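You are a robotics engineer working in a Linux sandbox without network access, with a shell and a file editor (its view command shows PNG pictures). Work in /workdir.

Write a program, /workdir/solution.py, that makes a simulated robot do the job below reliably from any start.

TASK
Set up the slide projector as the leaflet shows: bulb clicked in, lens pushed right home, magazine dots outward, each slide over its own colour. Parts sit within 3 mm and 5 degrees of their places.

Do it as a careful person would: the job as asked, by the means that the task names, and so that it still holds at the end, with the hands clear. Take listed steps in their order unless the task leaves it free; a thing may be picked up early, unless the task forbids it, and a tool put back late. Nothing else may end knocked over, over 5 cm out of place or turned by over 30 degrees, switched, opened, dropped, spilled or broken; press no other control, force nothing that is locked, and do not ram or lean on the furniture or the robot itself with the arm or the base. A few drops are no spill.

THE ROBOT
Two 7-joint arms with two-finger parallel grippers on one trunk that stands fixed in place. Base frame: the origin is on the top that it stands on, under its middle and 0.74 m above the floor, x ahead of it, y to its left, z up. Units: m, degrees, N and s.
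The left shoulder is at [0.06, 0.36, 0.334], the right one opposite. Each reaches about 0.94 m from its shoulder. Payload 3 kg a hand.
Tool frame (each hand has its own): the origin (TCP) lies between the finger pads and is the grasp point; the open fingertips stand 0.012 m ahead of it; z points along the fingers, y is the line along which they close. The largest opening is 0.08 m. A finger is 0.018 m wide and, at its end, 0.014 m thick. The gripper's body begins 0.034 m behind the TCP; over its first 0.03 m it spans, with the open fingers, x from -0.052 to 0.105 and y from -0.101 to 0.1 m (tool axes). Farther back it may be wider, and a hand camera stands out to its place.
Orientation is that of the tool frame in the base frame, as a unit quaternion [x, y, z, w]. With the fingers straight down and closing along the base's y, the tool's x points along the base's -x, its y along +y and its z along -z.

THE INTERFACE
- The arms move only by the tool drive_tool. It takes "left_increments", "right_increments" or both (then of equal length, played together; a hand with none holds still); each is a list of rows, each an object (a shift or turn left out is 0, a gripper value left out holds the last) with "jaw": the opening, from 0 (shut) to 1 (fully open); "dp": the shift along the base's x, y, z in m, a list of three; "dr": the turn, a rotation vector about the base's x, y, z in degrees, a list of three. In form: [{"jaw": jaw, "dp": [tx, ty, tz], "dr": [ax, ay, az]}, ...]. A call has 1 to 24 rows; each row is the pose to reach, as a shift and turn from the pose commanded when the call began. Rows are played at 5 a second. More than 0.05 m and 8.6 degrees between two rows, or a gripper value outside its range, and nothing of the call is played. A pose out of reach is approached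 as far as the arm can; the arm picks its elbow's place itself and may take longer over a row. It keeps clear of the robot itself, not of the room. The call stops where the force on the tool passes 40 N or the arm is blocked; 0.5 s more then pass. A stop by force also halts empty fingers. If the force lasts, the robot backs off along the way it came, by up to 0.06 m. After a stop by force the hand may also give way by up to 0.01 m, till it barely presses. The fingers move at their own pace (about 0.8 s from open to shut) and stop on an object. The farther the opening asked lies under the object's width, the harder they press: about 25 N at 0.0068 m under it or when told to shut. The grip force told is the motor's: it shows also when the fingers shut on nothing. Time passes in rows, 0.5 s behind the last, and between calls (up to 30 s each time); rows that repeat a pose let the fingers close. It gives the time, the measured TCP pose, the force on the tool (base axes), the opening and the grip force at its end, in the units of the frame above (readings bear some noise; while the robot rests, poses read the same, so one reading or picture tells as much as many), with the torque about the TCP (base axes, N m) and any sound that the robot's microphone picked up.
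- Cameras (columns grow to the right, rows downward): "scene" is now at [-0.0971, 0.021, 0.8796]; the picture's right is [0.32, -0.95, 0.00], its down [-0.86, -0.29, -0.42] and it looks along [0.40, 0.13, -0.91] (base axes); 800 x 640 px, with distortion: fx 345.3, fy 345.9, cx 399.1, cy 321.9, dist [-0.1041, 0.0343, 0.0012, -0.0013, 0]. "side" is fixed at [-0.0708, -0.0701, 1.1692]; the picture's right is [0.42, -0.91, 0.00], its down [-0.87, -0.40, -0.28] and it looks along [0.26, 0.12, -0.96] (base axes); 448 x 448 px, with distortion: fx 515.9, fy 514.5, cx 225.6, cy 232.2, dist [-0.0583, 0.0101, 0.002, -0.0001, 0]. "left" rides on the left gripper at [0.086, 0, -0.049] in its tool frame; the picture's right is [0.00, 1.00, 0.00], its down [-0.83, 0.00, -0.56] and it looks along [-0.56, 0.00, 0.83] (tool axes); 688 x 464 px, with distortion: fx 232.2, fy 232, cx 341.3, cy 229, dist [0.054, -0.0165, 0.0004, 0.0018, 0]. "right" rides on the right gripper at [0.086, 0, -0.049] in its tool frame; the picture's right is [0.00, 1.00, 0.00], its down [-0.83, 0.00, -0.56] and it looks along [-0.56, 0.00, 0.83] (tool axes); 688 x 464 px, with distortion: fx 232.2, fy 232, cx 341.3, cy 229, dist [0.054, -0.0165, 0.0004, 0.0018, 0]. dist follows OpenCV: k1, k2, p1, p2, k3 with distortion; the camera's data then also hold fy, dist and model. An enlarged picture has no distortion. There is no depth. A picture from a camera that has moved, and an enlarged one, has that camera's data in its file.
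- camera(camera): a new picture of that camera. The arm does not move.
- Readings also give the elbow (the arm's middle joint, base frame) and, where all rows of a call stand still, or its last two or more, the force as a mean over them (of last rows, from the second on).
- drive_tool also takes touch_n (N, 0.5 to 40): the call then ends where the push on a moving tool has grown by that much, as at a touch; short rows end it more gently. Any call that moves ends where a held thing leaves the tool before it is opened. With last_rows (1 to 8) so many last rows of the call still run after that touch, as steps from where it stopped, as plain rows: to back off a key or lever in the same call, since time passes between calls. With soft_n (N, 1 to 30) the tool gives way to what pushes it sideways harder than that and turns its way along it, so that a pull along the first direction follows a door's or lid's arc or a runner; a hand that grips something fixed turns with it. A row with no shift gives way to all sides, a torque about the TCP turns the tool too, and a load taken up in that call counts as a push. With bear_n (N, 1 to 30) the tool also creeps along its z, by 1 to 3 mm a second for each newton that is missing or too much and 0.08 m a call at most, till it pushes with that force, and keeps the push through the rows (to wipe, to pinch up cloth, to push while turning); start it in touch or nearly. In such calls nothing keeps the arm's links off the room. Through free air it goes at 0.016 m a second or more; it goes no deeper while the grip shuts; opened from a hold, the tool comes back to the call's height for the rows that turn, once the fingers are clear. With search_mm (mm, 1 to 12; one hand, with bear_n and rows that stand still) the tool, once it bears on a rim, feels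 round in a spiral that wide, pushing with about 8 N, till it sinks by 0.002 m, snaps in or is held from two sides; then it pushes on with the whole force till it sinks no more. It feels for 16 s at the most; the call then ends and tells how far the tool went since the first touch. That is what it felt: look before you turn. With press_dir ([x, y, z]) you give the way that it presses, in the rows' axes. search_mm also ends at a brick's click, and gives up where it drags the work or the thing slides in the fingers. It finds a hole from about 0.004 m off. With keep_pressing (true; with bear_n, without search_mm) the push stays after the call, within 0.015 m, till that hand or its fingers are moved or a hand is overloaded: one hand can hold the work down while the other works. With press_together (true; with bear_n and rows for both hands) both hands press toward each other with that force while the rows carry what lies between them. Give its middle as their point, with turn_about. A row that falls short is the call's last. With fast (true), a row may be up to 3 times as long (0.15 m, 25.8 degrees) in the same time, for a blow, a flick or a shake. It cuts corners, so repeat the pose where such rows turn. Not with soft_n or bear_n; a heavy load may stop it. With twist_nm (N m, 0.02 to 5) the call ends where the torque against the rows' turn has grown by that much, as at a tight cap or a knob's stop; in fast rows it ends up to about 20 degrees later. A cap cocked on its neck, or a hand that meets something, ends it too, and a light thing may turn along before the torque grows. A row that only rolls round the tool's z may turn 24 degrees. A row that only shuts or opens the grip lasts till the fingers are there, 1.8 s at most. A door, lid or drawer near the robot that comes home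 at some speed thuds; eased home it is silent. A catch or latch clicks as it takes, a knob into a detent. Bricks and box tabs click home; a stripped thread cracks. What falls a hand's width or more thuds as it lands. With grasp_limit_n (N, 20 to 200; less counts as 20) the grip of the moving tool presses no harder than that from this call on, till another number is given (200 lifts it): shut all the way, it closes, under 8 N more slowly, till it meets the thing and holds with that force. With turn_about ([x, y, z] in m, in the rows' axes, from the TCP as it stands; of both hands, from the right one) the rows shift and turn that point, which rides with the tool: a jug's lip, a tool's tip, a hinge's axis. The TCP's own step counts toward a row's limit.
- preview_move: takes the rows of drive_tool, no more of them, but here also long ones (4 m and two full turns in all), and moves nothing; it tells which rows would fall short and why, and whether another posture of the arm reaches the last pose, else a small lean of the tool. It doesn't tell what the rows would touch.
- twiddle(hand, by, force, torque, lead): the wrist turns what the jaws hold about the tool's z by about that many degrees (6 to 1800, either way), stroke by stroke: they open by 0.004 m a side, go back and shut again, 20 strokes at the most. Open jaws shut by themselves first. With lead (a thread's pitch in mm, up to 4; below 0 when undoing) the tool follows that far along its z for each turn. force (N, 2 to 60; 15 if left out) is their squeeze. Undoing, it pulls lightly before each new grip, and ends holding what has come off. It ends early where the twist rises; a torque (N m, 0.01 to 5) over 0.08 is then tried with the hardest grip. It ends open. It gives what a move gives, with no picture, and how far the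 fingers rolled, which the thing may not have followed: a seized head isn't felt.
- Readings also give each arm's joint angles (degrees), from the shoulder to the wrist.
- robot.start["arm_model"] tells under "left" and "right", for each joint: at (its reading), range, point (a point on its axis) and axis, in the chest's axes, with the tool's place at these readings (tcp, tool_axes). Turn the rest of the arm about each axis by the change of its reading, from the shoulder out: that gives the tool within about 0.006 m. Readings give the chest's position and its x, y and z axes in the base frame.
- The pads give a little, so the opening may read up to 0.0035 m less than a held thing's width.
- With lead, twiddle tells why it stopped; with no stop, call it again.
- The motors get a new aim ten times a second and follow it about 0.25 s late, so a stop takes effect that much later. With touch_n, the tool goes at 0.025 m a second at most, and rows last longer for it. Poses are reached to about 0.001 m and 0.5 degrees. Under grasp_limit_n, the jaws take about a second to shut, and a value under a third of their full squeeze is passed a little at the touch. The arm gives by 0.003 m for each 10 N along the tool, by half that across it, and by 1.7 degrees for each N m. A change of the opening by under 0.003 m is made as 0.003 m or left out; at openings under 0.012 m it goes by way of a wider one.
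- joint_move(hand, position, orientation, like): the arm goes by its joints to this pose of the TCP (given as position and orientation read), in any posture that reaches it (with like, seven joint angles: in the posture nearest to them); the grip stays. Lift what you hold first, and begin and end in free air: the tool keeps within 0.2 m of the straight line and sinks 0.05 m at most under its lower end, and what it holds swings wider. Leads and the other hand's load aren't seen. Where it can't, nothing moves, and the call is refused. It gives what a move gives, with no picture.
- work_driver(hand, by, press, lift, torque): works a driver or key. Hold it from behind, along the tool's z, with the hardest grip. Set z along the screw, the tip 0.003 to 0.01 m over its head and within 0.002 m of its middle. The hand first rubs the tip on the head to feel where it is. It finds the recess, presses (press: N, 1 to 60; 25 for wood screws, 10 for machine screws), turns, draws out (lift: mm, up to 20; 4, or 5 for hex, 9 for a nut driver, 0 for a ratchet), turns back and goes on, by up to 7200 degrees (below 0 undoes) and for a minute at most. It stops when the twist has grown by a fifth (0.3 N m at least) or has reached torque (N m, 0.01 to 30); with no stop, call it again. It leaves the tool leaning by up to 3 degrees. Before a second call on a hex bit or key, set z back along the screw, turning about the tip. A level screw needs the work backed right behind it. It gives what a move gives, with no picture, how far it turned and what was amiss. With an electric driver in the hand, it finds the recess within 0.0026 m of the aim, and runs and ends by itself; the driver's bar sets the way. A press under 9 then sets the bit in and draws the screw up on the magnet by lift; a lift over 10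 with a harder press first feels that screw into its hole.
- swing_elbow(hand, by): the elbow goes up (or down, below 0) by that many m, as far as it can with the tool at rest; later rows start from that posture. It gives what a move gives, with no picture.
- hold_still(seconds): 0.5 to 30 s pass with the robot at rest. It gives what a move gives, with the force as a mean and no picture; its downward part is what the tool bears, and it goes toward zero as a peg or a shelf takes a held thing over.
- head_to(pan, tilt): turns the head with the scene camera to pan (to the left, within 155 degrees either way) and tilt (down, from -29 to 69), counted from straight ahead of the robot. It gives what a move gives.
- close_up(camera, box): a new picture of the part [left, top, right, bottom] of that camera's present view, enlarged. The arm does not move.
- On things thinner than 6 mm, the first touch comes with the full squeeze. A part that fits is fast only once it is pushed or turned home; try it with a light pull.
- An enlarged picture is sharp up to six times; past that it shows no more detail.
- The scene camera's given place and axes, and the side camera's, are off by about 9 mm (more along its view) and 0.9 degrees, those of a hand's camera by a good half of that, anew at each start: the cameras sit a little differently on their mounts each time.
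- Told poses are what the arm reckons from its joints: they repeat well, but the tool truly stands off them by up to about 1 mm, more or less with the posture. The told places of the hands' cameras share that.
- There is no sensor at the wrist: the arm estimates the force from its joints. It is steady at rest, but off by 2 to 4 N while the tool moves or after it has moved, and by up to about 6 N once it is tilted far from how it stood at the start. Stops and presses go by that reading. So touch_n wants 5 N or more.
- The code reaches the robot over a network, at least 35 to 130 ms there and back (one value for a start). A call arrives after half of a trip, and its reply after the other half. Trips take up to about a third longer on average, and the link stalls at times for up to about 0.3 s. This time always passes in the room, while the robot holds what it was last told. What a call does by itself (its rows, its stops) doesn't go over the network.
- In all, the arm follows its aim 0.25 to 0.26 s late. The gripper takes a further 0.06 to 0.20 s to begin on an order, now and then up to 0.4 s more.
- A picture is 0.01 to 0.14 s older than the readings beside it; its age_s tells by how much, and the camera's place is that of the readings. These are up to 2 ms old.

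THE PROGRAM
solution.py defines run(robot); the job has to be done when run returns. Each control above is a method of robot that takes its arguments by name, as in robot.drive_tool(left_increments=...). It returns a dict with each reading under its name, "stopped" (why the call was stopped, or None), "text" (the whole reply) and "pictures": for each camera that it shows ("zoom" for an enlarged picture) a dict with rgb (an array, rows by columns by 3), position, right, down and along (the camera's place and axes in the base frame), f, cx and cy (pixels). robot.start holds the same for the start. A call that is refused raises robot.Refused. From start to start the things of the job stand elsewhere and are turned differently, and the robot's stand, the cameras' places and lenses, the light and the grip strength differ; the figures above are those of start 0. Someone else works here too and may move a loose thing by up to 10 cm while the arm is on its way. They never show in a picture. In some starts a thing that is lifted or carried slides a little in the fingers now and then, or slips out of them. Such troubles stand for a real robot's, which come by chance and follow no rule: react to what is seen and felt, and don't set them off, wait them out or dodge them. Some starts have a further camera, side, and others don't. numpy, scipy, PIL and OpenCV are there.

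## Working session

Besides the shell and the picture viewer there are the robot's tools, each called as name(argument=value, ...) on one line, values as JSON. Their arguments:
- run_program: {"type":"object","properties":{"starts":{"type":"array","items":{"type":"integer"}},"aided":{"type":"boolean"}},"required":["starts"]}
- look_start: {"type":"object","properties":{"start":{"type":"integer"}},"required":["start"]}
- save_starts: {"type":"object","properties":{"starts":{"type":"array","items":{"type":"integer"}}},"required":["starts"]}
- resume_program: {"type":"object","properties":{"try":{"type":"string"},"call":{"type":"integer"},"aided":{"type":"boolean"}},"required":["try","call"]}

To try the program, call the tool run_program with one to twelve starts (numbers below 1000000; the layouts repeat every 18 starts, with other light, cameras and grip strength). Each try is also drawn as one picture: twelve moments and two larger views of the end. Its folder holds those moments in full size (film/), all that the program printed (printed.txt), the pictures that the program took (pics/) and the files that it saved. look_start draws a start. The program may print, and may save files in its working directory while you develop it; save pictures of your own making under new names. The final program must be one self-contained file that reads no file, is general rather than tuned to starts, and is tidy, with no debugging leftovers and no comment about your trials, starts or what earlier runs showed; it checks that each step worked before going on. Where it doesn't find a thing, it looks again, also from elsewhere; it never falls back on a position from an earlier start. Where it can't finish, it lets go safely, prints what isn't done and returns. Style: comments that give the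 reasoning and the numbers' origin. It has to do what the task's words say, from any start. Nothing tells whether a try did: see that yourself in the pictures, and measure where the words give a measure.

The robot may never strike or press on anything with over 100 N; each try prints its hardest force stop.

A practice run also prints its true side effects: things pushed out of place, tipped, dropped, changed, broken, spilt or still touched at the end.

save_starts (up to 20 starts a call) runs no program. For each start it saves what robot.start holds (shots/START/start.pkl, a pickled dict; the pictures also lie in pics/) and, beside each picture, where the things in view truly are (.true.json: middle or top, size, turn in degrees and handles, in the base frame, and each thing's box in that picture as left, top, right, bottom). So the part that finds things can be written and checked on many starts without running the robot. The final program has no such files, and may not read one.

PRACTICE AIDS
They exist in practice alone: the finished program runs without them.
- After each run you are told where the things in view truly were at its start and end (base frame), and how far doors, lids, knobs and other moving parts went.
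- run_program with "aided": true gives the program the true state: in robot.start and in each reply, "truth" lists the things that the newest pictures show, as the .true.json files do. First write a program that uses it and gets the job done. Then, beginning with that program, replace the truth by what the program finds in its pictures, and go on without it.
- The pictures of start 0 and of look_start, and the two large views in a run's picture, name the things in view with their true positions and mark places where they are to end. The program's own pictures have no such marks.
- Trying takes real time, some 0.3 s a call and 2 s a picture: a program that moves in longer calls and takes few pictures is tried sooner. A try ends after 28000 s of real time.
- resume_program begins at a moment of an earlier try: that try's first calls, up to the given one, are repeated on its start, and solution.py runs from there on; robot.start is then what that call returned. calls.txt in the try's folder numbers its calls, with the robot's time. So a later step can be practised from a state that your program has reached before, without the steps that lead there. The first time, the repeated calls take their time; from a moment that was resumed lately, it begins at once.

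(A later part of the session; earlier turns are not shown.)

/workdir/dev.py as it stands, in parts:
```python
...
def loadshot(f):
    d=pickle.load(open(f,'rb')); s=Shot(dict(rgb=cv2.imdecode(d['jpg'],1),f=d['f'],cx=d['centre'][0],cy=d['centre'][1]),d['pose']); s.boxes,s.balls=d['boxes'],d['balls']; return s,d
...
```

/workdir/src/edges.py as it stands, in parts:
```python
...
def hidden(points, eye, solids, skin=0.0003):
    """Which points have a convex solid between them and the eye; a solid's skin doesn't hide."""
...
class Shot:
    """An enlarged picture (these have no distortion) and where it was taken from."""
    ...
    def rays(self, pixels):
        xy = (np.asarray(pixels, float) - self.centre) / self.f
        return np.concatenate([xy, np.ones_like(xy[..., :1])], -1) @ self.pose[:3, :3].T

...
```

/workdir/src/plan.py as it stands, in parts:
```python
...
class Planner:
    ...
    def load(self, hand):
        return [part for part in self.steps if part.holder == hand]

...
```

View /workdir/v/a.png

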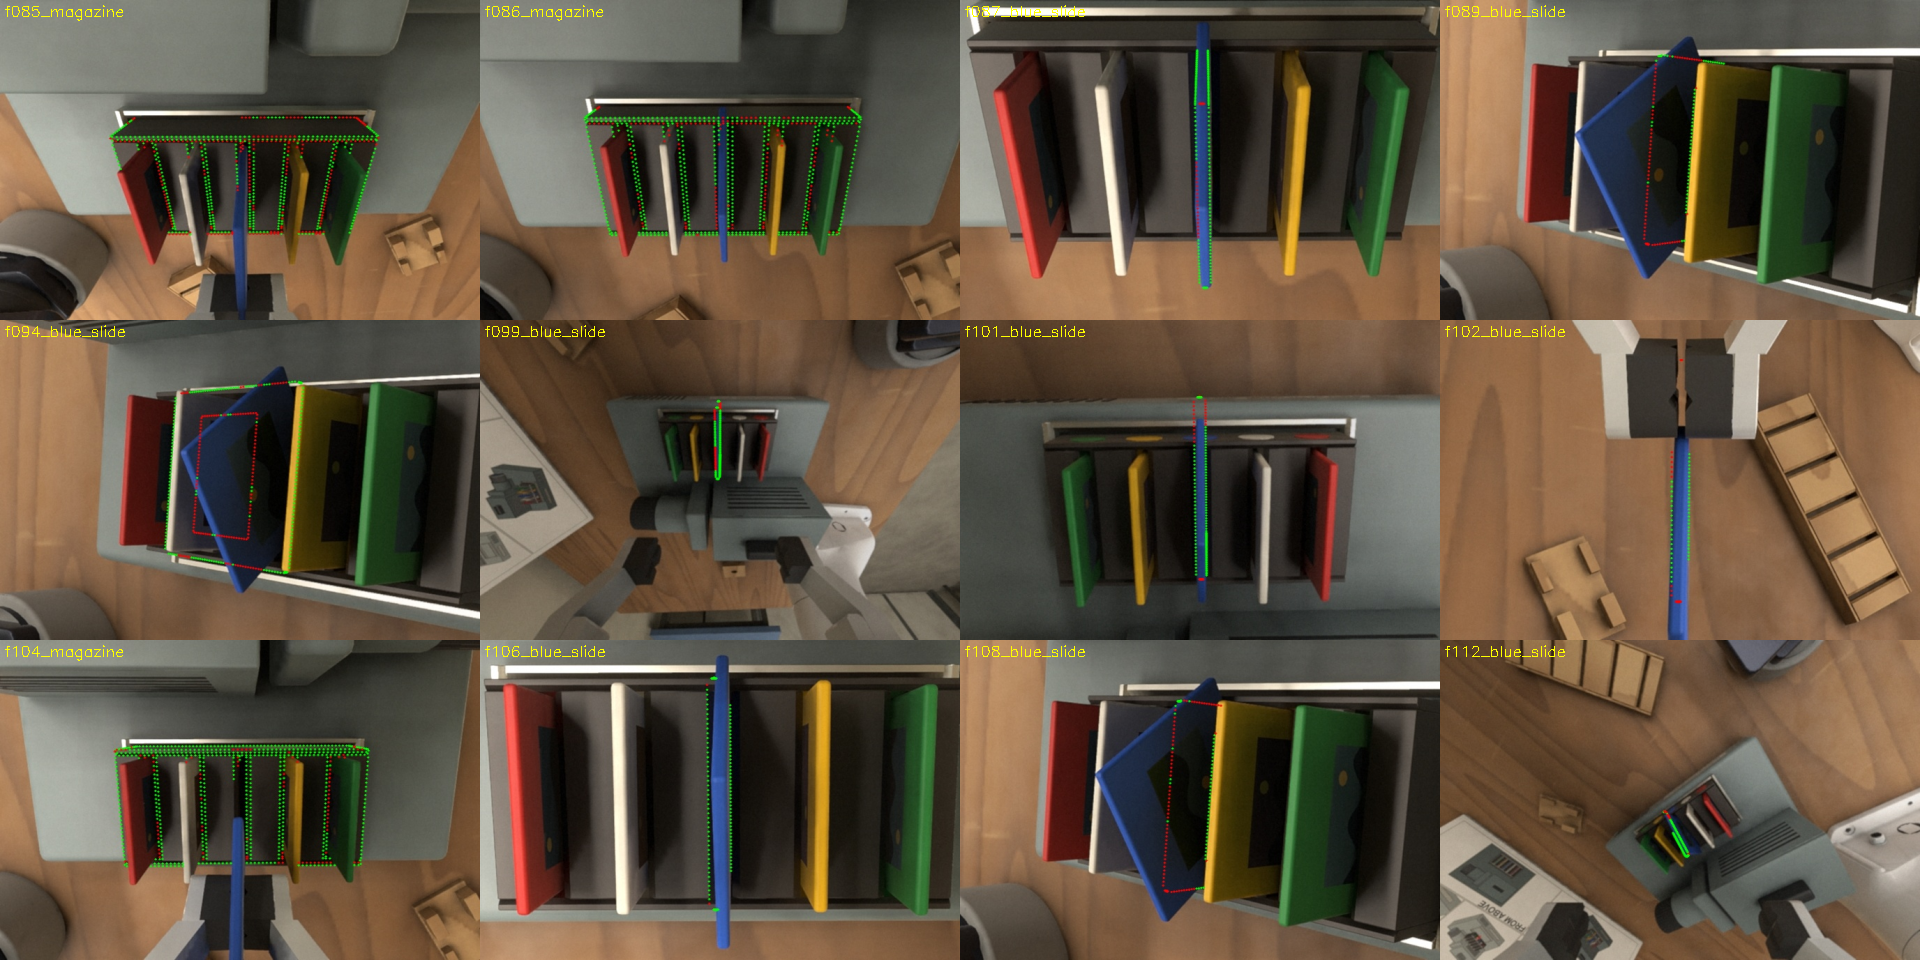

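```bash
cd /workdir; cat dv.py; cat src/rig.py; ls runs/027_start0/ | grep -v "^f0\|^f1\|^o" 
```

```text
from dev import *
import dev; everything(); from dev import *
exec(open('devtail.py').read().split('_measure = ')[0].replace("LOG = open('log.txt', 'w')","LOG=sys.stdout").replace('def print','def _print'))
LAY=json.load(open('layouts.json'))
def truths(d,start):
    tr=dict(truth_pose(t,t.get('azimuth',0)) for t in LAY[str(start%18)].values())
    tr.update(dict(truth_pose(t) for t in d.get('truth') or [] if 'yaw' in t and NAMES.get(t['name'],t['name'])!='bulb')); return tr


# ---------------------------------------------------------------- the robot's controls
class Setback(Exception):
    """A step didn't work; the job looks at things anew and goes on from what it finds."""


class Rig:
    """Moves and pictures in terms of poses."""

    def __init__(self, robot):
        self.robot, self.read = robot, dict(robot.start)
        self.lens = robot.start["pictures"]
        self.mount = {hand: inv(self.tool(hand)) @ told_pose(self.lens[hand]) for hand in OTHER}
        self.head, self.mount["scene"] = told_pose(self.lens["scene"]), np.eye(4)
        self.rested, self.head_aligned = True, False
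        self.sounds = []

    def do(self, control, **arguments):
        try:
            reply = getattr(self.robot, control)(**arguments)
        except self.robot.Refused as refusal:
            raise Setback(f"{control} was refused: {refusal}")
        self.read.update(reply)
        self.sounds += re.findall(r"\w+", str(reply.get("heard", "")))
        self.rested = control == "hold_still" or (control == "close_up" and self.rested)
        return reply

    def tool(self, hand):
        rotation = Rotation.from_quat(self.read[hand + "_orientation"]).as_matrix()
        return pose(self.read[hand + "_position"], rotation)

    def angles(self, hand):
        return np.array(self.read[hand + "_joint angles"], float)

    def width(self, hand):
        return self.read[hand + "_width"]

    def rest(self):
        """Let the arms settle, so that readings and pictures belong together."""
        if not self.rested:
            self.do("hold_still", seconds=0.6)

    def jaws(self, hand, width):
        self.do("drive_tool", **{hand + "_increments": [{"jaw": float(np.clip(width / 0.08, 0, 1))}] * 2})

    @staticmethod
    def rows(start, poses):
        return [{"dp": (T[:3, 3] - start[:3, 3]).tolist(),
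                 "dr": Rotation.from_matrix(T[:3, :3] @ start[:3, :3].T).as_rotvec(degrees=True).tolist()} for T in poses]

    def can_reach(self, hand, poses):
        """Whether the arm's own control would take the tool through these poses."""
        reply = self.robot.preview_move(**{hand + "_increments": self.rows(self.tool(hand), poses)})
        return not reply.get(hand + " hand would fall short")

    def glide(self, hand, goals, step=0.02, **options):
        """Move the tool straight through these poses, `step` m a row. Gives why it didn't get there, or None."""
        way = [self.tool(hand)]
        for goal in goals:
            start = way[-1]
            distance, angle = apart(start, goal)
            n = max(1, int(np.ceil(max(distance / step, angle / 4))))
            way += [between(start, goal, (i + 1) / n) for i in range(n)]
        for first in range(0, len(way) - 1, 24):
            reply = self.do("drive_tool", **{hand + "_increments": self.rows(way[first], way[first + 1:first + 25])}, **options)
            trouble = reply["stopped"] or next((reply[key] for key in reply if "out of reach" in key), None)
            if trouble:
                return trouble
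        return None

    def bend(self, hand, angles):
        T = tool_pose(hand, angles)
        return self.do("joint_move", hand=hand, position=T[:3, 3].tolist(), like=angles.tolist(),
                       orientation=Rotation.from_matrix(T[:3, :3]).as_quat().tolist())["stopped"]

    def swing(self, hand, goal):
        """Go to a posture by the joints, in steps short enough to leave the arm no other way."""
        start = self.angles(hand)
        n = max(1, int(np.ceil(np.abs(goal - start).max() / 60)))
        for i in range(n):
            line = start + (goal - start) * np.linspace(i, i + 1, 13)[:, None] / n
            try:
                trouble = self.bend(hand, line[-1])
            except Setback:
                # Close to the robot itself, rows still go where a move by the joints is refused.
                trouble = self.glide(hand, link_frames(hand, line[1:])[:, 7])
            if trouble and ("force" in trouble or "blocked" in trouble):
                self.bend(hand, line[0])  # it mustn't stay leaning on what it met
            if trouble:
                raise Setback(f"the {hand} arm didn't get there: {trouble}")

    def zoom(self, camera, T, points):
        """An enlarged picture of these points by a camera that stands at T."""
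        lens = self.lens[camera]
        local = apply(inv(T), points)
        local[:, 2] = np.maximum(local[:, 2], 0.3 * np.linalg.norm(local, axis=1))
        size = np.array(np.shape(lens["rgb"])[1::-1])
        pixels = np.clip(local[:, :2] / local[:, 2:] * lens["f"] + [lens["cx"], lens["cy"]], 0, size)
        # Past six times there is no more detail.
        half = size / 2 * np.clip((np.ptp(pixels, axis=0) / size).max() * 1.06, 1 / 6, 1)
        middle = np.clip((pixels.min(0) + pixels.max(0)) / 2, half, size - half)
        limits = np.round([*(middle - half), *(middle + half)]).astype(int).tolist()
        return self.do("close_up", camera=camera, box=limits)["pictures"]["zoom"]

    def camera_pose(self, camera):
        """A hand camera's place follows from the tool's reading, which is truer than its told place."""
        return self.tool(camera) @ self.mount[camera] if camera in OTHER else self.head @ self.mount[camera]

    def framed(self, camera, picture):
        """The picture with its camera's place, and with the parts of the robot that may be in the way."""
        shot = Shot(picture, self.camera_pose(camera))
        for hand in OTHER:
            boxes = hand_boxes(self.width(hand))[len(HAND_BOXES) if hand == camera else 0:]
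            shot.boxes += [(T, half + 0.001) for T, half in placed(self.tool(hand), boxes)]
            balls = np.column_stack([arm_balls(link_frames(hand, self.angles(hand)))[0], BALLS[:, 3]])
            shot.balls = np.vstack([shot.balls, balls[BALL_LINK < (4 if hand == camera else 7)]])
        shot.balls = np.vstack([shot.balls, FRAME_BALLS[FRAME_BALLS[:, 2] < 0.7]])
        return shot

    def shot(self, camera, points):
        """An enlarged picture of these points."""
        self.rest()
        return self.framed(camera, self.zoom(camera, self.camera_pose(camera), points))

    def align(self, camera, shape, pictures, T, passes):
        """Find how a camera really sits, from where it shows a part of the robot whose pose is T.

        Each pass has a spread, a reach and a blur. The error is largest along the view, so the fit starts anew
        from farther and nearer until it finds over half of the edges; a false fit finds a third at most.
        """
        told = inv(T) @ self.camera_pose(camera)
        shots = [Shot(picture, told) for picture in pictures]
        rng = np.random.default_rng(0)
        for attempt in range(30):
            seems = told @ pose(rng.normal(size=3) * passes[0][0][:3] * (attempt > 0)) @ inv(told)
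            for spread, reach, blur in passes:
                seems, found, _ = fit(shape, seems, shots, spread, reach, axes=seems @ told, blur=blur)
            if found > 0.55:
                self.mount[camera] = self.mount[camera] @ inv(told) @ inv(seems) @ told
                return True
        return False

    def calibrate(self, hand):
        """Align a hand's camera by the open fingers. It is off by some 5 mm and half a degree."""
        self.rest()
        tool, w = self.tool(hand), self.width(hand) * 500
        pictures = [self.zoom(hand, self.camera_pose(hand), apply(tool, corners([box(-10, 10, side * (w - 6), side * (w + 30), -24, 18)])))
                    for side in (1, -1)]
        return self.align(hand, fingers_shape(w / 500), pictures, tool,
                          [([0.004, 0.004, 0.008, 0.4, 0.4, 0.4], 0.009, 0.00025), ([0.002] * 3 + [0.3] * 3, 0.0008, 0.0001)])

    def overview(self):
        """The table from the head, at about a pixel for a millimetre, pieced together from four enlarged pictures."""
        self.rest()
        f, size = 900, np.array([1600, 1000])
        whole = np.zeros((size[1], size[0], 3), np.uint8)
        for side in itertools.product((-1, 1), repeat=2):
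            rays = np.array([[0, 0, 1], [*(size * side / 2 / f), 1]]) - np.append(side, 0) * [[0.02], [0]]
            picture = self.zoom("scene", np.eye(4), rays)
            k = f / picture["f"]
            warp = np.array([[k, 0, size[0] / 2 - k * picture["cx"]], [0, k, size[1] / 2 - k * picture["cy"]]])
            cv2.warpAffine(np.asarray(picture["rgb"]), warp, tuple(size), whole, borderMode=cv2.BORDER_TRANSPARENT)
        self.head = told_pose(picture)
        picture = {"rgb": whole, "f": f, "cx": size[0] / 2, "cy": size[1] / 2}
        if not self.head_aligned:
            # The head's camera is off by some 9 mm and 0.9 degrees; the arms' feet put that right.
            self.head_aligned = self.align("scene", feet_shape(), [picture], np.eye(4), [
                ([0.008, 0.008, 0.009] + [0.55] * 3, 0.025, 0.0007), ([0.003] * 3 + [0.3] * 3, 0.006, 0.0007)])
        return self.framed("scene", picture)
calls.txt
film
film.png
log.txt
pics
printed.txt
solution.py
```

```bash
cd /workdir; cat src/edges.py; grep -n "def plate_shape" -A32 src/parts.py
```

```text
# ---------------------------------------------------------------- fitting a part's edges to pictures
class Shape:
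    """A part as the camera sees it: points on its edges, and convex solids that hide what lies behind.

    Each point has the edge's direction, the normals of the two faces that meet there, a radius if the edge
    is rounded, and a tone. A rounded edge, and a cylinder's flank, show only as an outline. The tone says
    how the part differs from whatever lies beyond its outline (see Shot.channels); 0 stands for unknown.
    Its spots are points that show a colour from whichever side. All sizes are given in mm.
    """

    def __init__(self, spacing=2.0):
        self.spacing, self.rows, self.solids, self.spots, self.key = spacing, [], [], {}, None

    def paint(self, colour, *limits):
        """Spots all through a box; "not red" marks where the red has to end. The first box is what to look for."""
        ranges = [np.linspace(a, b, min(int(abs(b - a) / 6) + 1, 5)) for a, b in zip(limits[::2], limits[1::2])]
        spots = np.array(list(itertools.product(*ranges))) / 1000
        self.spots[colour] = np.vstack([self.spots.get(colour, spots[:0]), spots])
        self.key = self.key or (colour, spots.mean(0))

    def edge(self, points, along, normal1, normal2, radius=0.0, tone=(0, 0, 0), outline=False, printed=False):
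        points = np.atleast_2d(points) / 1000
        for side in (1, -1) if radius else (0,):
            columns = [along, normal1, normal2, tone, [radius / 1000, side, outline, printed]]
            self.rows.append(np.hstack([points] + [np.broadcast_to(c, (len(points), np.shape(c)[-1])) for c in columns]))

    def line(self, a, b, *args, **kwargs):
        a, b = np.array(a, float), np.array(b, float)
        n = max(1, int(round(np.linalg.norm(b - a) / self.spacing)))
        self.edge(a + (np.arange(n)[:, None] + 0.5) / n * (b - a), unit(b - a), *args, **kwargs)

    def solid(self, corners):
        planes = ConvexHull(np.array(corners, float) / 1000).equations
        self.solids.append(np.unique(planes.round(7), axis=0))

    def block(self, x0, x1, y0, y1, z0, z1, radius=0.0, edges=True, **kwargs):
        low, high = np.minimum([x0, y0, z0], [x1, y1, z1]), np.maximum([x0, y0, z0], [x1, y1, z1])
        middle, half = (low + high) / 2, (high - low) / 2 - radius
        self.solid([middle + s * (half + radius * axis) for s in SIGNS for axis in np.eye(3)])
        for i, j, k in ((0, 1, 2), (1, 2, 0), (2, 0, 1)) if edges else ():
            for s in SIGNS[SIGNS[:, i] < 0]:
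                n1, n2 = np.eye(3)[j] * s[j], np.eye(3)[k] * s[k]
                a = middle + s * half
                self.line(a, a + 2 * half * np.eye(3)[i], n1, n2, radius, **kwargs)

    def bar(self, section, start, end, axes, ends=True, **kwargs):
        """A convex section (a, b) drawn out from start to end; axes names the axes of a, b and the length."""
        A = np.eye(3)[["xyz".index(c) for c in axes]]
        section = np.array(section, float)
        self.solid([np.append(p, c) @ A for p in section for c in (start, end)])
        sides = np.roll(section, -1, 0) - section
        normals = unit(sides[:, ::-1] * [1, -1])
        normals *= np.sign((normals * (section - section.mean(0))).sum(1))[:, None]
        normals = np.column_stack([normals, np.zeros(len(section))]) @ A
        for i, p in enumerate(section):
            self.line(np.append(p, start) @ A, np.append(p, end) @ A, normals[i - 1], normals[i], **kwargs)
            for c, way in ((start, np.sign(start - end)), (end, np.sign(end - start))) if ends else ():
                self.line(np.append(p, c) @ A, np.append(p + sides[i], c) @ A, normals[i], way * A[2], **kwargs)

    def ring(self, centre, axis, r, at, normal1, normal2, radius=0.0, **kwargs):
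        """A circular edge about an axis; the normals are (outward, along the axis)."""
        u, v, w = np.roll(np.eye(3), -"xyz".index(axis) - 1, 0)
        angle = np.linspace(0, 2 * np.pi, max(8, int(2 * np.pi * r / self.spacing)), endpoint=False)[:, None]
        out = np.cos(angle) * u + np.sin(angle) * v
        n1, n2 = (unit(n[0] * out + n[1] * w) for n in (normal1, normal2))
        self.edge(centre + at * w + r * out, np.cross(w, out), n1, n2, radius, **kwargs)
        return centre + at * w + r * out

    def drum(self, centre, axis, r, start, end, rims=(True, True), flanks=True, hides=True, **kwargs):
        u, v, w = np.roll(np.eye(3), -"xyz".index(axis) - 1, 0)
        centre = np.array(centre, float)
        if hides:
            self.solid([centre + c * w + r * (np.cos(a) * u + np.sin(a) * v)
                        for a in np.arange(16) * np.pi / 8 for c in (start, end)])
        if flanks:
            self.line(centre + start * w, centre + end * w, [0, 0, 0], [0, 0, 0], r, **kwargs)
        for shown, at, way in zip(rims, (start, end), (-1, 1)):
            if shown:
                self.ring(centre, axis, r, at, (1, 0), (0, way), **kwargs)

    def seen_from(self, eye):
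        """Edge points as seen from eye, their directions, outward normals and tones, and which of them show."""
        rows = np.vstack(self.rows)
        points, along, n1, n2, tone = (rows[:, i:i + 3] for i in range(0, 15, 3))
        radius, side, outline, printed = rows[:, 15:].T
        view = eye - points
        across = view - (view * along).sum(1)[:, None] * along
        distance = np.maximum(np.linalg.norm(across, axis=1), 1e-6)
        across /= distance[:, None]
        lean = np.minimum(radius / distance, 1)[:, None]
        out = lean * across + np.sqrt(1 - lean ** 2) * side[:, None] * np.cross(along, across)
        front1, front2 = (n1 * view).sum(1) > 0, (n2 * view).sum(1) > 0
        rounded = radius > 0
        shows = np.where(rounded, ((out * n1).sum(1) >= 0) & ((out * n2).sum(1) >= 0),
                         np.where(outline > 0, front1 != front2, front1 | front2))
        shows &= distance > 0.25 * np.linalg.norm(view, axis=1)  # an edge seen end-on tells nothing
        shows &= (printed == 0) | ((n1 * unit(view)).sum(1) > 0.3)  # nor does print on a face seen edge-on
        points = points + radius[:, None] * out
        shows[shows] = ~hidden(points[shows], eye, self.solids)
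        tone = tone * (rounded | (front1 != front2))[:, None]
        return points, along, np.where(rounded[:, None], out, n1 + n2), tone, shows


def hidden(points, eye, solids, skin=0.0003):
    """Which points have a convex solid between them and the eye; a solid's skin doesn't hide."""
    out = np.zeros(len(points), bool)
    for planes in solids:
        here = points @ planes[:, :3].T + planes[:, 3] + skin
        there = planes[:, :3] @ eye + planes[:, 3] + skin
        with np.errstate(divide="ignore", invalid="ignore"):
            cross = here / (here - there)
        enter = np.where(here > 0, np.where(there > 0, 2, cross), 0).max(1)
        leave = np.where((there > 0) & (here <= 0), cross, 1).min(1)
        out |= enter < leave
    return out


def box_solids(boxes):
    """Boxes as convex solids."""
    return [np.column_stack([n, -n @ T[:3, 3] - np.tile(half, 2)])
            for T, half in boxes for n in [np.vstack([T[:3, :3].T, -T[:3, :3].T])]]


def told_pose(picture):
    return squared(pose(picture["position"], np.array([picture["right"], picture["down"], picture["along"]]).T))


class Shot:
    """An enlarged picture (these have no distortion) and where it was taken from."""

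    def __init__(self, picture, T):
        self.pose = T
        self.rgb = np.asarray(picture["rgb"])
        self.f, self.centre = picture["f"], np.array([picture["cx"], picture["cy"]])
        self.size = np.array(self.rgb.shape[1::-1])
        self.boxes, self.balls = [], np.zeros((0, 4))  # the robot's own parts, which may be in the way
        r, g, b = np.moveaxis(np.log(cv2.GaussianBlur(self.rgb.astype(np.float32), (0, 0), 0.8) + 30), -1, 0)
        # Brightness, warmth and greenness. Shade changes only the first, so the two others weigh more.
        self.channels = np.dstack([(r + g + b) / 3, (r - b) * 1.2, (g - (r + b) / 2) * 1.5])

    @property
    def eye(self):
        return self.pose[:3, 3]

    def project(self, points):
        local = ((points - self.eye).reshape(-1, 3) @ self.pose[:3, :3]).reshape(np.shape(points))
        return local[..., :2] / np.maximum(local[..., 2:], 1e-4) * self.f + self.centre

    def rays(self, pixels):
        xy = (np.asarray(pixels, float) - self.centre) / self.f
        return np.concatenate([xy, np.ones_like(xy[..., :1])], -1) @ self.pose[:3, :3].T

    def on_level(self, pixels, z):
        """Where the pixels' rays meet the level z."""
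        rays = self.rays(pixels)
        return self.eye + rays * ((z - self.eye[2]) / np.minimum(rays[..., 2], -1e-3))[..., None]

    def sees(self, points, screens=(), border=4):
        pixels = self.project(points)
        ok = ((pixels > border) & (pixels < self.size - 1 - border)).all(1)
        ok[ok] = ~hidden(points[ok], self.eye, box_solids(self.boxes) + list(screens))
        if len(self.balls):
            way = points - self.eye
            to_ball = self.balls[:, :3] - self.eye
            s = np.clip(way @ to_ball.T / (way ** 2).sum(1)[:, None], 0, 1)
            miss = np.linalg.norm(s[..., None] * way[:, None] - to_ball, axis=-1)
            ok &= (miss > self.balls[:, 3]).all(1)
        return ok

    def sample(self, image, pixels):
        flat = pixels.reshape(-1, pixels.shape[-2], 2).astype(np.float32)
        values = cv2.remap(image, flat[..., 0], flat[..., 1], cv2.INTER_LINEAR, borderMode=cv2.BORDER_REPLICATE)
        return values.reshape(pixels.shape[:-1] + image.shape[2:])


class Marks:
    """For each visible edge point of a posed shape: the picture's best edges across it, within `reach` (m)."""

    def __init__(self, shape, T, shot, reach, screens=(), most=900):
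        points, along, outward, tone, shows = shape.seen_from(apply(inv(T), shot.eye))
        self.expected = shows.sum()
        shows[shows] = shot.sees(apply(T, points[shows]), screens)
        self.index = np.nonzero(shows)[0]
        if len(self.index) > most:
            self.index = self.index[np.linspace(0, len(self.index) - 1, most).astype(int)]
        self.shot, self.points, self.share = shot, points[self.index], shows.sum() / max(self.expected, 1)
        along, outward, tone = along[self.index], outward[self.index], tone[self.index]
        self.pixels = shot.project(apply(T, self.points))
        if not len(self.index):
            return
        tangent = unit(shot.project(apply(T, self.points + 1e-4 * along)) - self.pixels + 1e-12)
        self.normal = tangent[:, ::-1] * [1, -1]
        beyond = shot.project(apply(T, self.points + 1e-4 * outward)) - self.pixels
        self.normal *= np.where((beyond * self.normal).sum(1) < 0, -1, 1)[:, None]
        self.scale = shot.f / np.median(apply(inv(shot.pose) @ T, self.points)[:, 2])  # pixels for a metre
        n = int(np.ceil(max(reach * self.scale, 3))) + 2
        across = self.pixels[:, None] + np.arange(-n, n + 1)[:, None] * self.normal[:, None]
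        profile = np.mean([shot.sample(shot.channels, across + s * tangent[:, None]) for s in range(-4, 5, 2)], 0)
        step = profile[:, :-2] - profile[:, 2:]
        slope = np.linalg.norm(step, axis=-1)
        left, middle, right = slope[:, :-2], slope[:, 1:-1], slope[:, 2:]
        # Any clear edge counts about the same; a step of 0.06 (a few grey levels) counts half.
        strength = np.where((middle > left) & (middle >= right), middle ** 2 / (middle ** 2 + 0.06 ** 2), 0)
        strength *= np.where((step[:, 1:-1] * tone[:, None]).sum(-1) < 0, 0.1, 1)
        offset = np.arange(-n + 2, n - 1) + 0.5 * (left - right) / np.minimum(left - 2 * middle + right, -1e-9)
        best = np.argsort(-strength, 1)[:, :6]
        self.strength = np.take_along_axis(strength, best, 1)
        self.offset = np.where(self.strength > 0, np.take_along_axis(offset, best, 1), 1e3)

    def shifts(self, T):
        """How far each point moves across its edge, in pixels, if the part stands at T."""
        return ((self.shot.project(apply(T, self.points)) - self.pixels) * self.normal).sum(1)

    def slopes(self, T, axes):
        """The points' shifts for each metre along, and radian about, these axes (a pose in the shape's frame)."""
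        return np.stack([self.shifts(T @ axes @ twist(d * 1e-6) @ inv(axes)) * 1e6 for d in np.eye(6)], 1)

    def width(self, blur):
        return max(blur * self.scale, 0.8)

    def agreement(self, shifts, blur):
        """For each point and edge, 0 to 1: how well that edge of the picture lies within about `blur` (m) of it."""
        return self.strength / (1 + ((self.offset - shifts[:, None]) / self.width(blur)) ** 2) ** 2

    def scores(self, moves, slopes, blur):
        """The summed agreement for many moves at once, from some 200 of the points."""
        every = len(self.index) // 200 + 1
        shifts = np.float32(moves @ slopes[::every].T / self.width(blur))
        best = np.zeros_like(shifts)
        for strength, offset in zip(np.float32(self.strength[::every].T), np.float32(self.offset[::every].T / self.width(blur))):
            np.maximum(best, strength / np.square(1 + np.square(offset - shifts)), out=best)
        return best.mean(1) * len(self.index)


def fit(shape, T, shots, spread, reach, screens=(), axes=None, blur=0.00025, seed=0):
    """Move a shape until its edges lie on the pictures' edges.

    spread is how far the true pose may be from T, in m and degrees, along and about the given axes (a pose;
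    the base's axes through the shape's origin if left out); reach is how far the edges are sought. Gives the
    pose, the share of the visible edge points that found an edge there, and the share that was in view.
    """
    spread = np.append(spread[:3], np.radians(spread[3:])) + 1e-7
    prior = pose(T[:3, 3]) if axes is None else axes
    axes = inv(T) @ prior
    rng = np.random.default_rng(seed)

    def departure(T):
        D = inv(prior) @ T @ axes
        return np.append(D[:3, 3], Rotation.from_matrix(D[:3, :3]).as_rotvec())

    for stage in range(4):
        marks = [m for m in (Marks(shape, T, s, reach, screens) for s in shots) if len(m.index) >= 8]
        if not marks:
            return T, 0.0, 0.0
        slopes = [m.slopes(T, axes) for m in marks]
        count = sum(len(m.index) for m in marks)
        move, start = np.zeros(6), departure(T)
        if stage == 0 and reach > 0.001:
            # Parallel edges make false fits, so try many poses at once and close in on the best few.
            leverage = np.sqrt(np.mean(np.vstack([(J / m.scale) ** 2 for J, m in zip(slopes, marks)]), 0))
            step, kept = np.minimum(spread, 0.4 * reach / (leverage + 1e-9)), np.zeros((1, 6))
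            for narrow in (1, 0.45, 0.2, 0.1):
                tries = np.vstack([kept, kept[rng.integers(len(kept), size=500)] + rng.normal(size=(500, 6)) * step * narrow])
                score = sum(m.scores(tries, J, max(reach * narrow * 0.25, blur)) for J, m in zip(slopes, marks)) / count
                kept = tries[np.argsort(0.002 * (((tries + start) / spread) ** 2).sum(1) - score)[:12]]
            move = kept[0]
        for width in (2.5, 2, 1.5, 1, 1, 1) if stage < 2 else (1, 1, 1):
            H, g = np.diag(spread ** -2.0), -(move + start) / spread ** 2
            for J, m in zip(slopes, marks):
                shifts = J @ move
                w = m.agreement(shifts, blur * width)
                pull = (w * (m.offset - shifts[:, None])).sum(1) / (w.sum(1) + 1e-9)
                # Neighbouring points err alike, so ten of them count as one measurement.
                w = w.max(1) / m.width(blur) ** 2 * 0.1
                H += (J.T * w) @ J
                g += J.T @ (w * pull)
            move = move + np.linalg.solve(H, g)
        T = squared(T @ axes @ twist(move) @ inv(axes))
        reach = max(reach / 3, 4 * blur)
    found = sum(m.agreement(J @ move, 2 * blur).max(1).sum() for J, m in zip(slopes, marks)) / count
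    return T, found, max(m.share for m in marks)
114:def plate_shape(colour, thickness, side, rounding, glass=0.0):
115-    """A square frame, x across it."""
116-    s = Shape(1.0)
117-    s.paint(colour, 0, 0, -22, 22, side / 2 - 1.5, side / 2 - 1.5)
118-    s.paint("not " + colour, 0, 0, -22, 22, side / 2 + 8, side / 2 + 8)
119-    for way in (1, -1):
120-        s.paint(colour, 0, 0, way * (side / 2 - 2), way * (side / 2 - 2), 20 if colour == "grey" else 4, 20)
121-        s.paint("not " + colour, way * (thickness / 2 + 5), way * (thickness / 2 + 5), -18, 18, side / 2 + 3, side / 2 + 3)
122-    s.block(-thickness / 2, thickness / 2, -side / 2, side / 2, -side / 2, side / 2, rounding)
123-    # Seen edge-on, only its corners tell where it lies in its plane, so they get many points.
124-    for y, z in SIGNS[:4, 1:]:
125-        corner = (y * Y + z * Z) * (side / 2 - 0.3 * rounding)
126-        s.edge(corner + np.linspace(-1, 1, 12)[:, None] * (thickness / 2 - rounding) * X, X, y * Y, z * Z)
127-    for way in (1, -1):
128-        if glass:
129-            s.ring(O, "x", glass, way * thickness / 2, (0, way), (0, way))
130-        else:
131-            window = [(way * thickness / 2, y * WINDOW[0], z * WINDOW[1]) for y, z in ((1, 1), (1, -1), (-1, -1), (-1, 1), (1, 1))]
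132-            for a, b in zip(window, window[1:]):
133-                s.line(a, b, way * X, way * X, printed=True)
134-    return s
135-
136-
137-def cover_shape():
138-    s = Shape()
139-    s.block(-62, 62, -40, 40, 0, 78)
140-    s.block(-25, 25, -7, 7, 73, 96, 2.5)
141-    s.paint("black", -18, 18, -3, 3, 91, 91)
142-    for way in (1, -1):
143-        s.paint("enamel", way * 42, way * 56, -34, 34, 78, 78)
144-        s.paint("enamel", -56, 56, way * 34, way * 34, 78, 78)
145-    return s
146-
```

```bash
cd /workdir; cat > t39.py <<'E'
from dv import *
import sys
ims=[]
for f in sys.argv[1:]:
    d=pickle.load(open(f,'rb')); s=loadshot(d) if False else None
    im=cv2.imdecode(d['jpg'],1)[...,::-1].copy()
    s=Shot(dict(rgb=im,f=d['f'],cx=d['centre'][0],cy=d['centre'][1]),d['pose'])
    H,W=im.shape[:2]
    px=np.stack(np.meshgrid(np.arange(W),np.arange(H)),-1).reshape(-1,2)
    P=s.eye+s.rays(px)*0.4
    out=im.copy()
    for sol in d['screens']:
        if len(sol)>20:
            # plate
            m=hidden(P,s.eye,[sol]).reshape(H,W).astype(np.uint8)
            c,_=cv2.findContours(m,cv2.RETR_LIST,cv2.CHAIN_APPROX_NONE); cv2.drawContours(out,c,-1,(255,0,255),1)
    ims.append(out[...,::-1])
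cv2.imwrite('v/a.png',np.hstack(ims))
E
OMP_NUM_THREADS=1 python3 t39.py runs/027_start0/f084*.pkl runs/027_start0/f085*.pkl runs/027_start0/f104*.pkl; grep -n "def loadshot" -A8 dev.py
```

```text
19:def loadshot(f):
20-    d=pickle.load(open(f,'rb')); s=Shot(dict(rgb=cv2.imdecode(d['jpg'],1),f=d['f'],cx=d['centre'][0],cy=d['centre'][1]),d['pose']); s.boxes,s.balls=d['boxes'],d['balls']; return s,d
21-def everything():
22-    for f in 'rig kit plan scout job'.split(): exec(open(f'/workdir/src/{f}.py').read(),globals())
```

View /workdir/v/a.png

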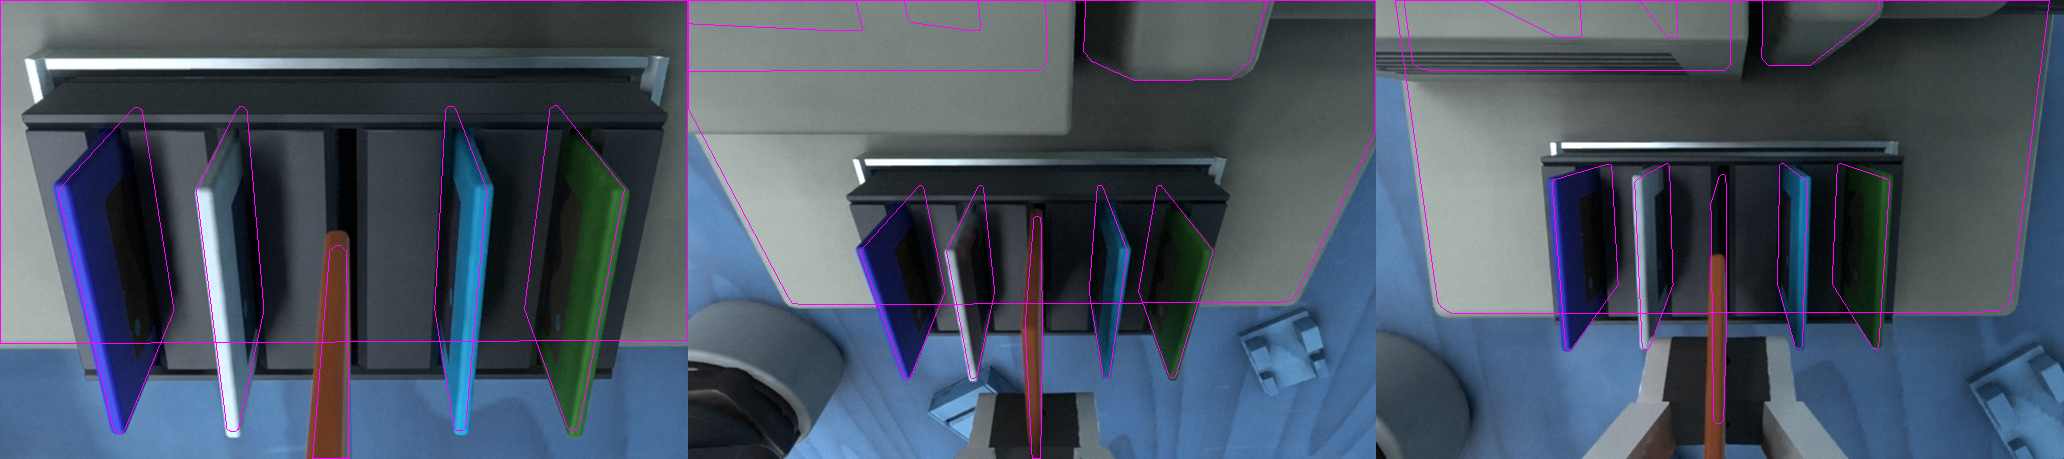

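```bash
cd /workdir; for f in runs/02[0-7]*/log.txt; do awk '/== install/{p=$3" "$4} /push_home ->/{ if (p ~ /slide|condenser|heat/) print p, $0}' $f; done | sed 's/force.*//; s/push_home -> //' | awk '{n=split($0,a,/[][]/); split(a[2],b," "); if (b[3]>1.5 || b[3]<-2.5) print; c++} END{print c}'; cat src/room.py
```

```text
heat filter    False off [ 0.1 -0.3 30.6] 
blue slide    True off [ 0.9 -0.5 11.9] 
green slide    False off [-0.8  0.  28.8] 
green slide    True off [ 1.6 -2.3 -3.6] 
47


# ---------------------------------------------------------------- what may collide
def box(x0, x1, y0, y1, z0, z1):
    """A box from its limits in mm, as (pose, half sizes in m)."""
    low, high = np.array([x0, y0, z0]) / 1000, np.array([x1, y1, z1]) / 1000
    return pose((low + high) / 2), np.abs(high - low) / 2


def placed(T, boxes):
    return [(T @ B, half) for B, half in boxes]


def stacked(boxes):
    return np.array([B for B, _ in boxes]), np.array([half for _, half in boxes])


def chain(*balls):
    """Balls (x, y, z, radius in mm) strung 35 mm apart at most along the given ones."""
    balls = np.array(balls, float)
    out = [balls[:1]]
    for a, b in zip(balls, balls[1:]):
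        n = int(np.ceil(np.linalg.norm(b[:3] - a[:3]) / 35))
        out.append(a + np.arange(1, n + 1)[:, None] / n * (b - a))
    return np.vstack(out) / 1000


# The arm's hull, link by link in the frames of link_frames, measured in pictures of the arm.
LINK_BALLS = [chain((0, 0, -170, 58), (0, -25, -85, 60), (0, -72, 0, 60), (0, -5, 0, 58)),
              chain((0, 0, 72, 60), (0, -85, 25, 60), (0, -170, 0, 58)),
              chain((0, 0, -115, 58), (10, 10, -60, 60), (82, 55, 0, 58), (82, 0, 0, 56)),
              chain((0, 0, 55, 58), (-72, 60, 10, 60), (-82, 110, 0, 58)),
              chain((0, 0, -245, 58), (0, 12, -195, 58), (0, 72, -130, 36), (0, 88, -60, 36), (0, 76, 0, 54)),
              chain((0, 0, 5, 54), (88, 28, 0, 54), (88, -15, 0, 48)),
              chain((0, 0, 72, 47))]
BALLS = np.vstack(LINK_BALLS)
BALL_LINK = np.concatenate([np.full(len(b), i) for i, b in enumerate(LINK_BALLS)])
# What stands still of the robot: the arms' feet, and the head's pole with its plate.
FRAME_BALLS = np.vstack([chain((0, 0, 0, 72), (0, 0, 50, 66), (0, 0, 141, 56)) + np.append(foot, 0) for foot in FOOT.values()]
                        + [chain((0, 0, 15, 58)), chain((-12, 0, 100, 28), (-150, 0, 950, 34))])
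FOOT_BOXES = [box(-154, 0, -66, 66, 0, 14), box(-130, 10, -64, 64, 0, 75), box(-110, 0, -48, 48, 0, 110)] + [
    part for side in (1, -1) for part in placed(turn("z", side * 11), [box(-125, 20, 0, side * 93.5, 0, 14),
                                                                        box(0, 32, 0, side * 82, 0, 14)])]
FRAME_BOXES = [part for foot in FOOT.values() for part in placed(pose(foot), FOOT_BOXES)] + [box(-130, 72, -30, 30, 40, 105)]
# The arms' own control keeps a hand, but not its fingers, out of a column about each foot, as preview_move tells.
# The hand's body and rear block have to stay 12 mm farther out than its camera. The columns are set 5 mm too
# slim here, since narrow ways are avoided anyway and the control itself is asked before each approach.
KEEP_OUT = np.vstack([chain((65, 354, 30, 82), (65, 354, 190, 82)), chain((65, -360, 30, 88), (65, -360, 190, 88))])
# Body, rear block, camera, its bracket and the wrist's handle, in the tool frame.
HAND_BOXES = [box(-22, 22, -102, 102, -112, -34), box(-53, -22, -46, 46, -86, -44), box(72, 106, -15, 15, -82, -41),
              box(22, 80, -8, 8, -102, -64), box(-30, 30, -95, 95, -148, -112)]


def room_boxes(near, far):
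    """The room about a table with these corners: the wall 55 mm behind it, and the neighbours' tables and things."""
    return [box(far[0] * 1000 + 45, 2000, -2000, 2000, -500, 2000), box(-1000, 1000, far[1] * 1000 + 250, 2000, -500, 220),
            box(-1000, 1000, near[1] * 1000 - 250, -2000, -500, 220)]


def hand_boxes(width):
    """The hand with its fingers at this opening (m); a finger's shank bends outward behind the pad."""
    w = width * 500
    return HAND_BOXES + [box(-x, x, s * (w + y0), s * (w + y1), z0, z1) for s in (1, -1) for x, y0, y1, z0, z1
                         in ((9, 0, 14.4, -6, 12), (9.5, 8, 21, -15, -6), (10.5, 10, 27, -34, -15))]


def arm_balls(frames):
    """Centres of the hull's balls, (n, balls, 3)."""
    F = frames[:, BALL_LINK]
    return np.einsum("nbij,bj->nbi", F[..., :3, :3], BALLS[:, :3]) + F[..., :3, 3]


def ball_gap(centres, radii, others):
    """Least gap between moving balls (n, b, 3) and balls (x, y, z, r), which are fixed or move too."""
    others = np.broadcast_to(others, (len(centres),) + others.shape[-2:])
    d2 = ((centres ** 2).sum(-1)[:, :, None] + (others[..., :3] ** 2).sum(-1)[:, None]
          - 2 * centres @ others[..., :3].transpose(0, 2, 1))
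    return (np.sqrt(np.maximum(d2, 0)) - radii[:, None] - others[:, None, :, 3]).min((1, 2))


def ball_box_gap(centres, radii, frames, halves):
    """Least gap between balls (n or 1, b, 3) and boxes (n or 1, k, 4, 4)."""
    local = (centres[:, None] - frames[:, :, None, :3, 3]) @ frames[:, :, :3, :3]
    out = np.abs(local) - halves[:, None]
    depth = np.minimum(np.maximum(np.maximum(out[..., 0], out[..., 1]), out[..., 2]), 0)
    out = np.maximum(out, 0)
    return (np.sqrt(np.einsum("nkbi,nkbi->nkb", out, out)) + depth - radii).min((1, 2))


def box_gap(moving, moving_halves, fixed, fixed_halves, enough=0.06):
    """Least gap between moving boxes (n, k, 4, 4) and fixed ones, by separating axes, told up to `enough`."""
    offset = np.einsum("mji,nkmj->nkmi", fixed[:, :3, :3], moving[:, :, None, :3, 3] - fixed[:, :3, 3])
    rough = (np.linalg.norm(np.maximum(np.abs(offset) - fixed_halves, 0), axis=-1)
             - np.linalg.norm(moving_halves, axis=1)[:, None])
    n, k, m = np.nonzero(rough < enough)
    gap = np.full(len(moving), enough)
    if len(n):
        t, a, b = offset[n, k, m], fixed_halves[m], moving_halves[k]
        C = fixed[m, :3, :3].transpose(0, 2, 1) @ moving[n, k, :3, :3]
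        A = np.abs(C)
        best = np.maximum((np.abs(t) - a - np.einsum("pij,pj->pi", A, b)).max(1),
                          (np.abs(np.einsum("pi,pij->pj", t, C)) - b - np.einsum("pi,pij->pj", a, A)).max(1))
        i1, i2 = [1, 2, 0], [2, 0, 1]
        across = (np.abs(t[:, i2, None] * C[:, i1] - t[:, i1, None] * C[:, i2])
                  - a[:, i1, None] * A[:, i2] - a[:, i2, None] * A[:, i1]
                  - b[:, None, i1] * A[:, :, i2] - b[:, None, i2] * A[:, :, i1])
        length = np.sqrt(np.maximum(1 - C ** 2, 1e-9))
        best = np.maximum(best, np.where(length > 0.1, across / length, -1).max((1, 2)))
        np.minimum.at(gap, n, best)
    return gap


def corners(boxes):
    """The eight corners of each box, in one list."""
    return np.vstack([apply(T, SIGNS * half) for T, half in boxes])


class Space:
    """The room, the robot's frame and the resting arm, as one moving arm meets them."""

    def __init__(self, hand, boxes, other_angles, other_boxes):
        self.hand = hand
        self.room = stacked(FRAME_BOXES + list(boxes))
        frames = link_frames(OTHER[hand], other_angles)
        self.fixed = np.vstack([FRAME_BALLS, np.column_stack([arm_balls(frames)[0], BALLS[:, 3]])])
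        self.other_tool = stacked(placed(frames[0, 7], other_boxes))

    def tool_gap(self, tools, hull):
        """Gap to the room's things, and height over the table, of the hand's boxes at tool poses (n, 4, 4)."""
        boxes, halves = stacked(hull)
        boxes = tools[:, None] @ boxes
        low = (boxes[..., 2, 3] - (np.abs(boxes[..., 2, :3]) * halves).sum(-1)).min(1)
        gap = np.minimum(box_gap(boxes, halves, *self.room),
                         ball_box_gap(FRAME_BALLS[None, :, :3], FRAME_BALLS[:, 3], boxes, halves))
        for some, more in ((np.s_[:2], 0.012), (np.s_[2:len(HAND_BOXES)], 0)):
            gap = np.minimum(gap, ball_box_gap(KEEP_OUT[None, :, :3], KEEP_OUT[:, 3] + more, boxes[:, some], halves[some]))
        return gap, low

    def link_gaps(self, angles, hull):
        """Gap of the links to the room, and of the arm and hand to the robot's two arms."""
        frames = link_frames(self.hand, angles)
        centres, radii = arm_balls(frames), BALLS[:, 3]
        boxes, halves = stacked(hull)
        boxes = frames[:, 7, None] @ boxes
        far, inner, fore = BALL_LINK >= 2, BALL_LINK <= 3, BALL_LINK == 4
        outer = np.arange(len(BALLS)) >= np.argmax(fore) + 3  # the forearm's root always lies near the upper arm
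        room = np.minimum(ball_box_gap(centres[:, far], radii[far], self.room[0][None], self.room[1]),
                          (centres[:, far, 2] - radii[far]).min(1))
        own = np.concatenate([centres, np.broadcast_to(radii[:, None], centres.shape[:2] + (1,))], -1)
        other = self.fixed[len(FRAME_BALLS):]
        robot = np.min([ball_gap(centres[:, far], radii[far], self.fixed),
                        ball_gap(centres[:, outer], radii[outer], own[:, BALL_LINK <= 1]),
                        ball_box_gap(centres[:, far], radii[far], self.other_tool[0][None], self.other_tool[1]),
                        ball_box_gap(other[None, :, :3], other[:, 3], boxes, halves),
                        ball_box_gap(centres[:, inner], radii[inner], boxes, halves),
                        # The hand's corner may come near the forearm beside it; the joints' ranges allow for that.
                        ball_box_gap(centres[:, fore], radii[fore], boxes, halves) + 0.015], 0)
        return room, robot

    def gaps(self, angles, hull):
        """For each posture the least gap to the room and to the robot."""
        room, robot = self.link_gaps(angles, hull)
        tools = link_frames(self.hand, angles)[:, 7]
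        boxes, halves = stacked(hull)
        return np.array([np.min([room, *self.tool_gap(tools, hull)], 0),
                         np.minimum(robot, box_gap(tools[:, None] @ boxes, halves, *self.other_tool))])

    def best_posture(self, ways, hull, near=None, limit=np.inf):
        """The cheapest of several ways for the tool, and the posture to begin it in: (cost, index, angles).

        A way is (cost, tool poses). A posture costs for its twist, for joints near their limits and for narrow
        gaps, all along the way. The index is None if no way costs less than the limit.
        """
        found = []
        for index, (cost, poses) in enumerate(ways):
            start = postures(self.hand, poses[-1]) if cost < limit else []
            if not len(start):
                continue
            line = [start[np.argsort(strain(start))[:40:2]]]
            for T in poses[-2::-1]:
                ahead = follow(self.hand, line[-1], T)
                line = [q[np.isfinite(ahead[:, 0])] for q in line + [ahead]]
                if not len(line[0]):
                    break
            line = np.stack(line[::-1], 1)
            costs = cost + strain(line).max(1) + (np.abs(np.diff(line, axis=1)).max((1, 2), initial=0) / 50) ** 2
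            if near is not None:
                costs += np.abs(line[:, 0] - near).max(1) / 150
            found += [(c, index, q) for c, q in zip(costs, line) if c < limit]
        found.sort(key=lambda entry: entry[0])
        best = (limit, None, None)
        for first in range(0, min(len(found), 240), 12):
            batch = [entry for entry in found[first:first + 12] if entry[0] < best[0]]
            if not batch:
                break
            gaps = np.array(self.link_gaps(np.vstack([line[[0, -1]] for _, _, line in batch]), hull))
            for (cost, index, line), (room, robot) in zip(batch, gaps.reshape(2, -1, 2).min(2).T):
                cost += narrowness(room, 0.012, 0.05) + narrowness(robot, 0.013, 0.045)
                if cost < best[0]:
                    best = (cost, index, line[0])
        return best

    def route(self, start, goal, hull):
        """Corners of a way in joint space that keeps clear (less so only near an end that isn't), or None."""
        ends = np.array([start, goal])
        end_gaps = self.gaps(ends, hull)

        def free(a, b):
            line = a + np.linspace(0, 1, int(np.abs(b - a).max() / 3) + 2)[:, None] * (b - a)
            # From each end's own gap, the demand grows by half a millimetre for each degree travelled.
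            away = np.abs(line[:, None] - ends).max(-1) * 0.0005
            need = np.minimum((end_gaps[:, None] - 0.002 + away).min(-1), [[0.03], [0.02]])
            return all((self.gaps(line[i], hull) >= need[:, i]).all() for i in (np.s_[::-5], np.s_[:]))

        def shortened(way):
            kept, i = [], 0
            while i < len(way) - 1:
                i = next(j for j in range(len(way) - 1, i, -1) if j == i + 1 or free(way[i], way[j]))
                kept.append(way[i])
            return kept

        if free(start, goal):
            return [goal]
        # Grow a tree from each end. Their first branches go straight up, which mostly does it.
        trees = [([start], [-1]), ([goal], [-1])]
        for nodes, parents in trees:
            for _ in range(3):
                above = follow(self.hand, nodes[-1], shift(z=0.06) @ tool_pose(self.hand, nodes[-1]))[0]
                if ((above > LOW + 3) & (above < HIGH - 3)).all() and free(nodes[-1], above):
                    parents.append(len(nodes) - 1)
                    nodes.append(above)
        pairs = sorted(itertools.product(range(len(trees[0][0])), range(len(trees[1][0]))), key=sum)[1:]
        rng = np.random.default_rng(0)
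        for attempt in range(800):
            if not pairs:
                side = attempt % 2
                (nodes, parents), (far_nodes, _) = trees[side], trees[1 - side]
                centre = start + rng.random() * (goal - start)
                aim = centre + rng.random() * (EASY - centre) + rng.normal(size=7) * (15 + attempt * 0.1)
                aim = np.clip(aim, LOW + 6, HIGH - 6)
                i = int(np.argmin(np.linalg.norm(np.array(nodes) - aim, axis=1)))
                new = nodes[i] + (aim - nodes[i]) * min(1, rng.uniform(15, 60) / np.abs(aim - nodes[i]).max())
                if not free(nodes[i], new):
                    continue
                nodes.append(new)
                parents.append(i)
                j = int(np.argmin(np.linalg.norm(np.array(far_nodes) - new, axis=1)))
                pairs = [(j, len(nodes) - 1) if side else (len(nodes) - 1, j)]
            pair = pairs.pop(0)
            if free(trees[0][0][pair[0]], trees[1][0][pair[1]]):
                halves = []
                for (nodes, parents), i in zip(trees, pair):
                    halves.append([nodes[i]])
                    while parents[i] >= 0:
                        i = parents[i]
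                        halves[-1].append(nodes[i])
                return shortened(halves[0][::-1] + halves[1])
        return None


EASY = np.array([0, -15, 0, 125, 0, 70, -45.0])  # elbow up, wrist straight, the last joint in mid range


def strain(angles):
    """What a posture costs: its twist from the easy one, and joints within 25 degrees of a limit."""
    margin = np.minimum(angles - LOW, HIGH - angles) - [0, 15, 0, 4, 0, 0, 0]  # it won't fold back tighter than this
    cost = (((angles - EASY) / [110, 120, 70, 200, 70, 150, 300]) ** 2 + (np.maximum(25 - margin, 0) / 13) ** 2).sum(-1)
    return np.where(margin.min(-1) < 3, np.inf, cost)


def narrowness(gap, least, ample):
    """What a gap costs: nothing if it is ample, 3 if it is the least that will do."""
    return np.inf if gap < least else 3 * (max(ample - gap, 0) / (ample - least)) ** 2
```

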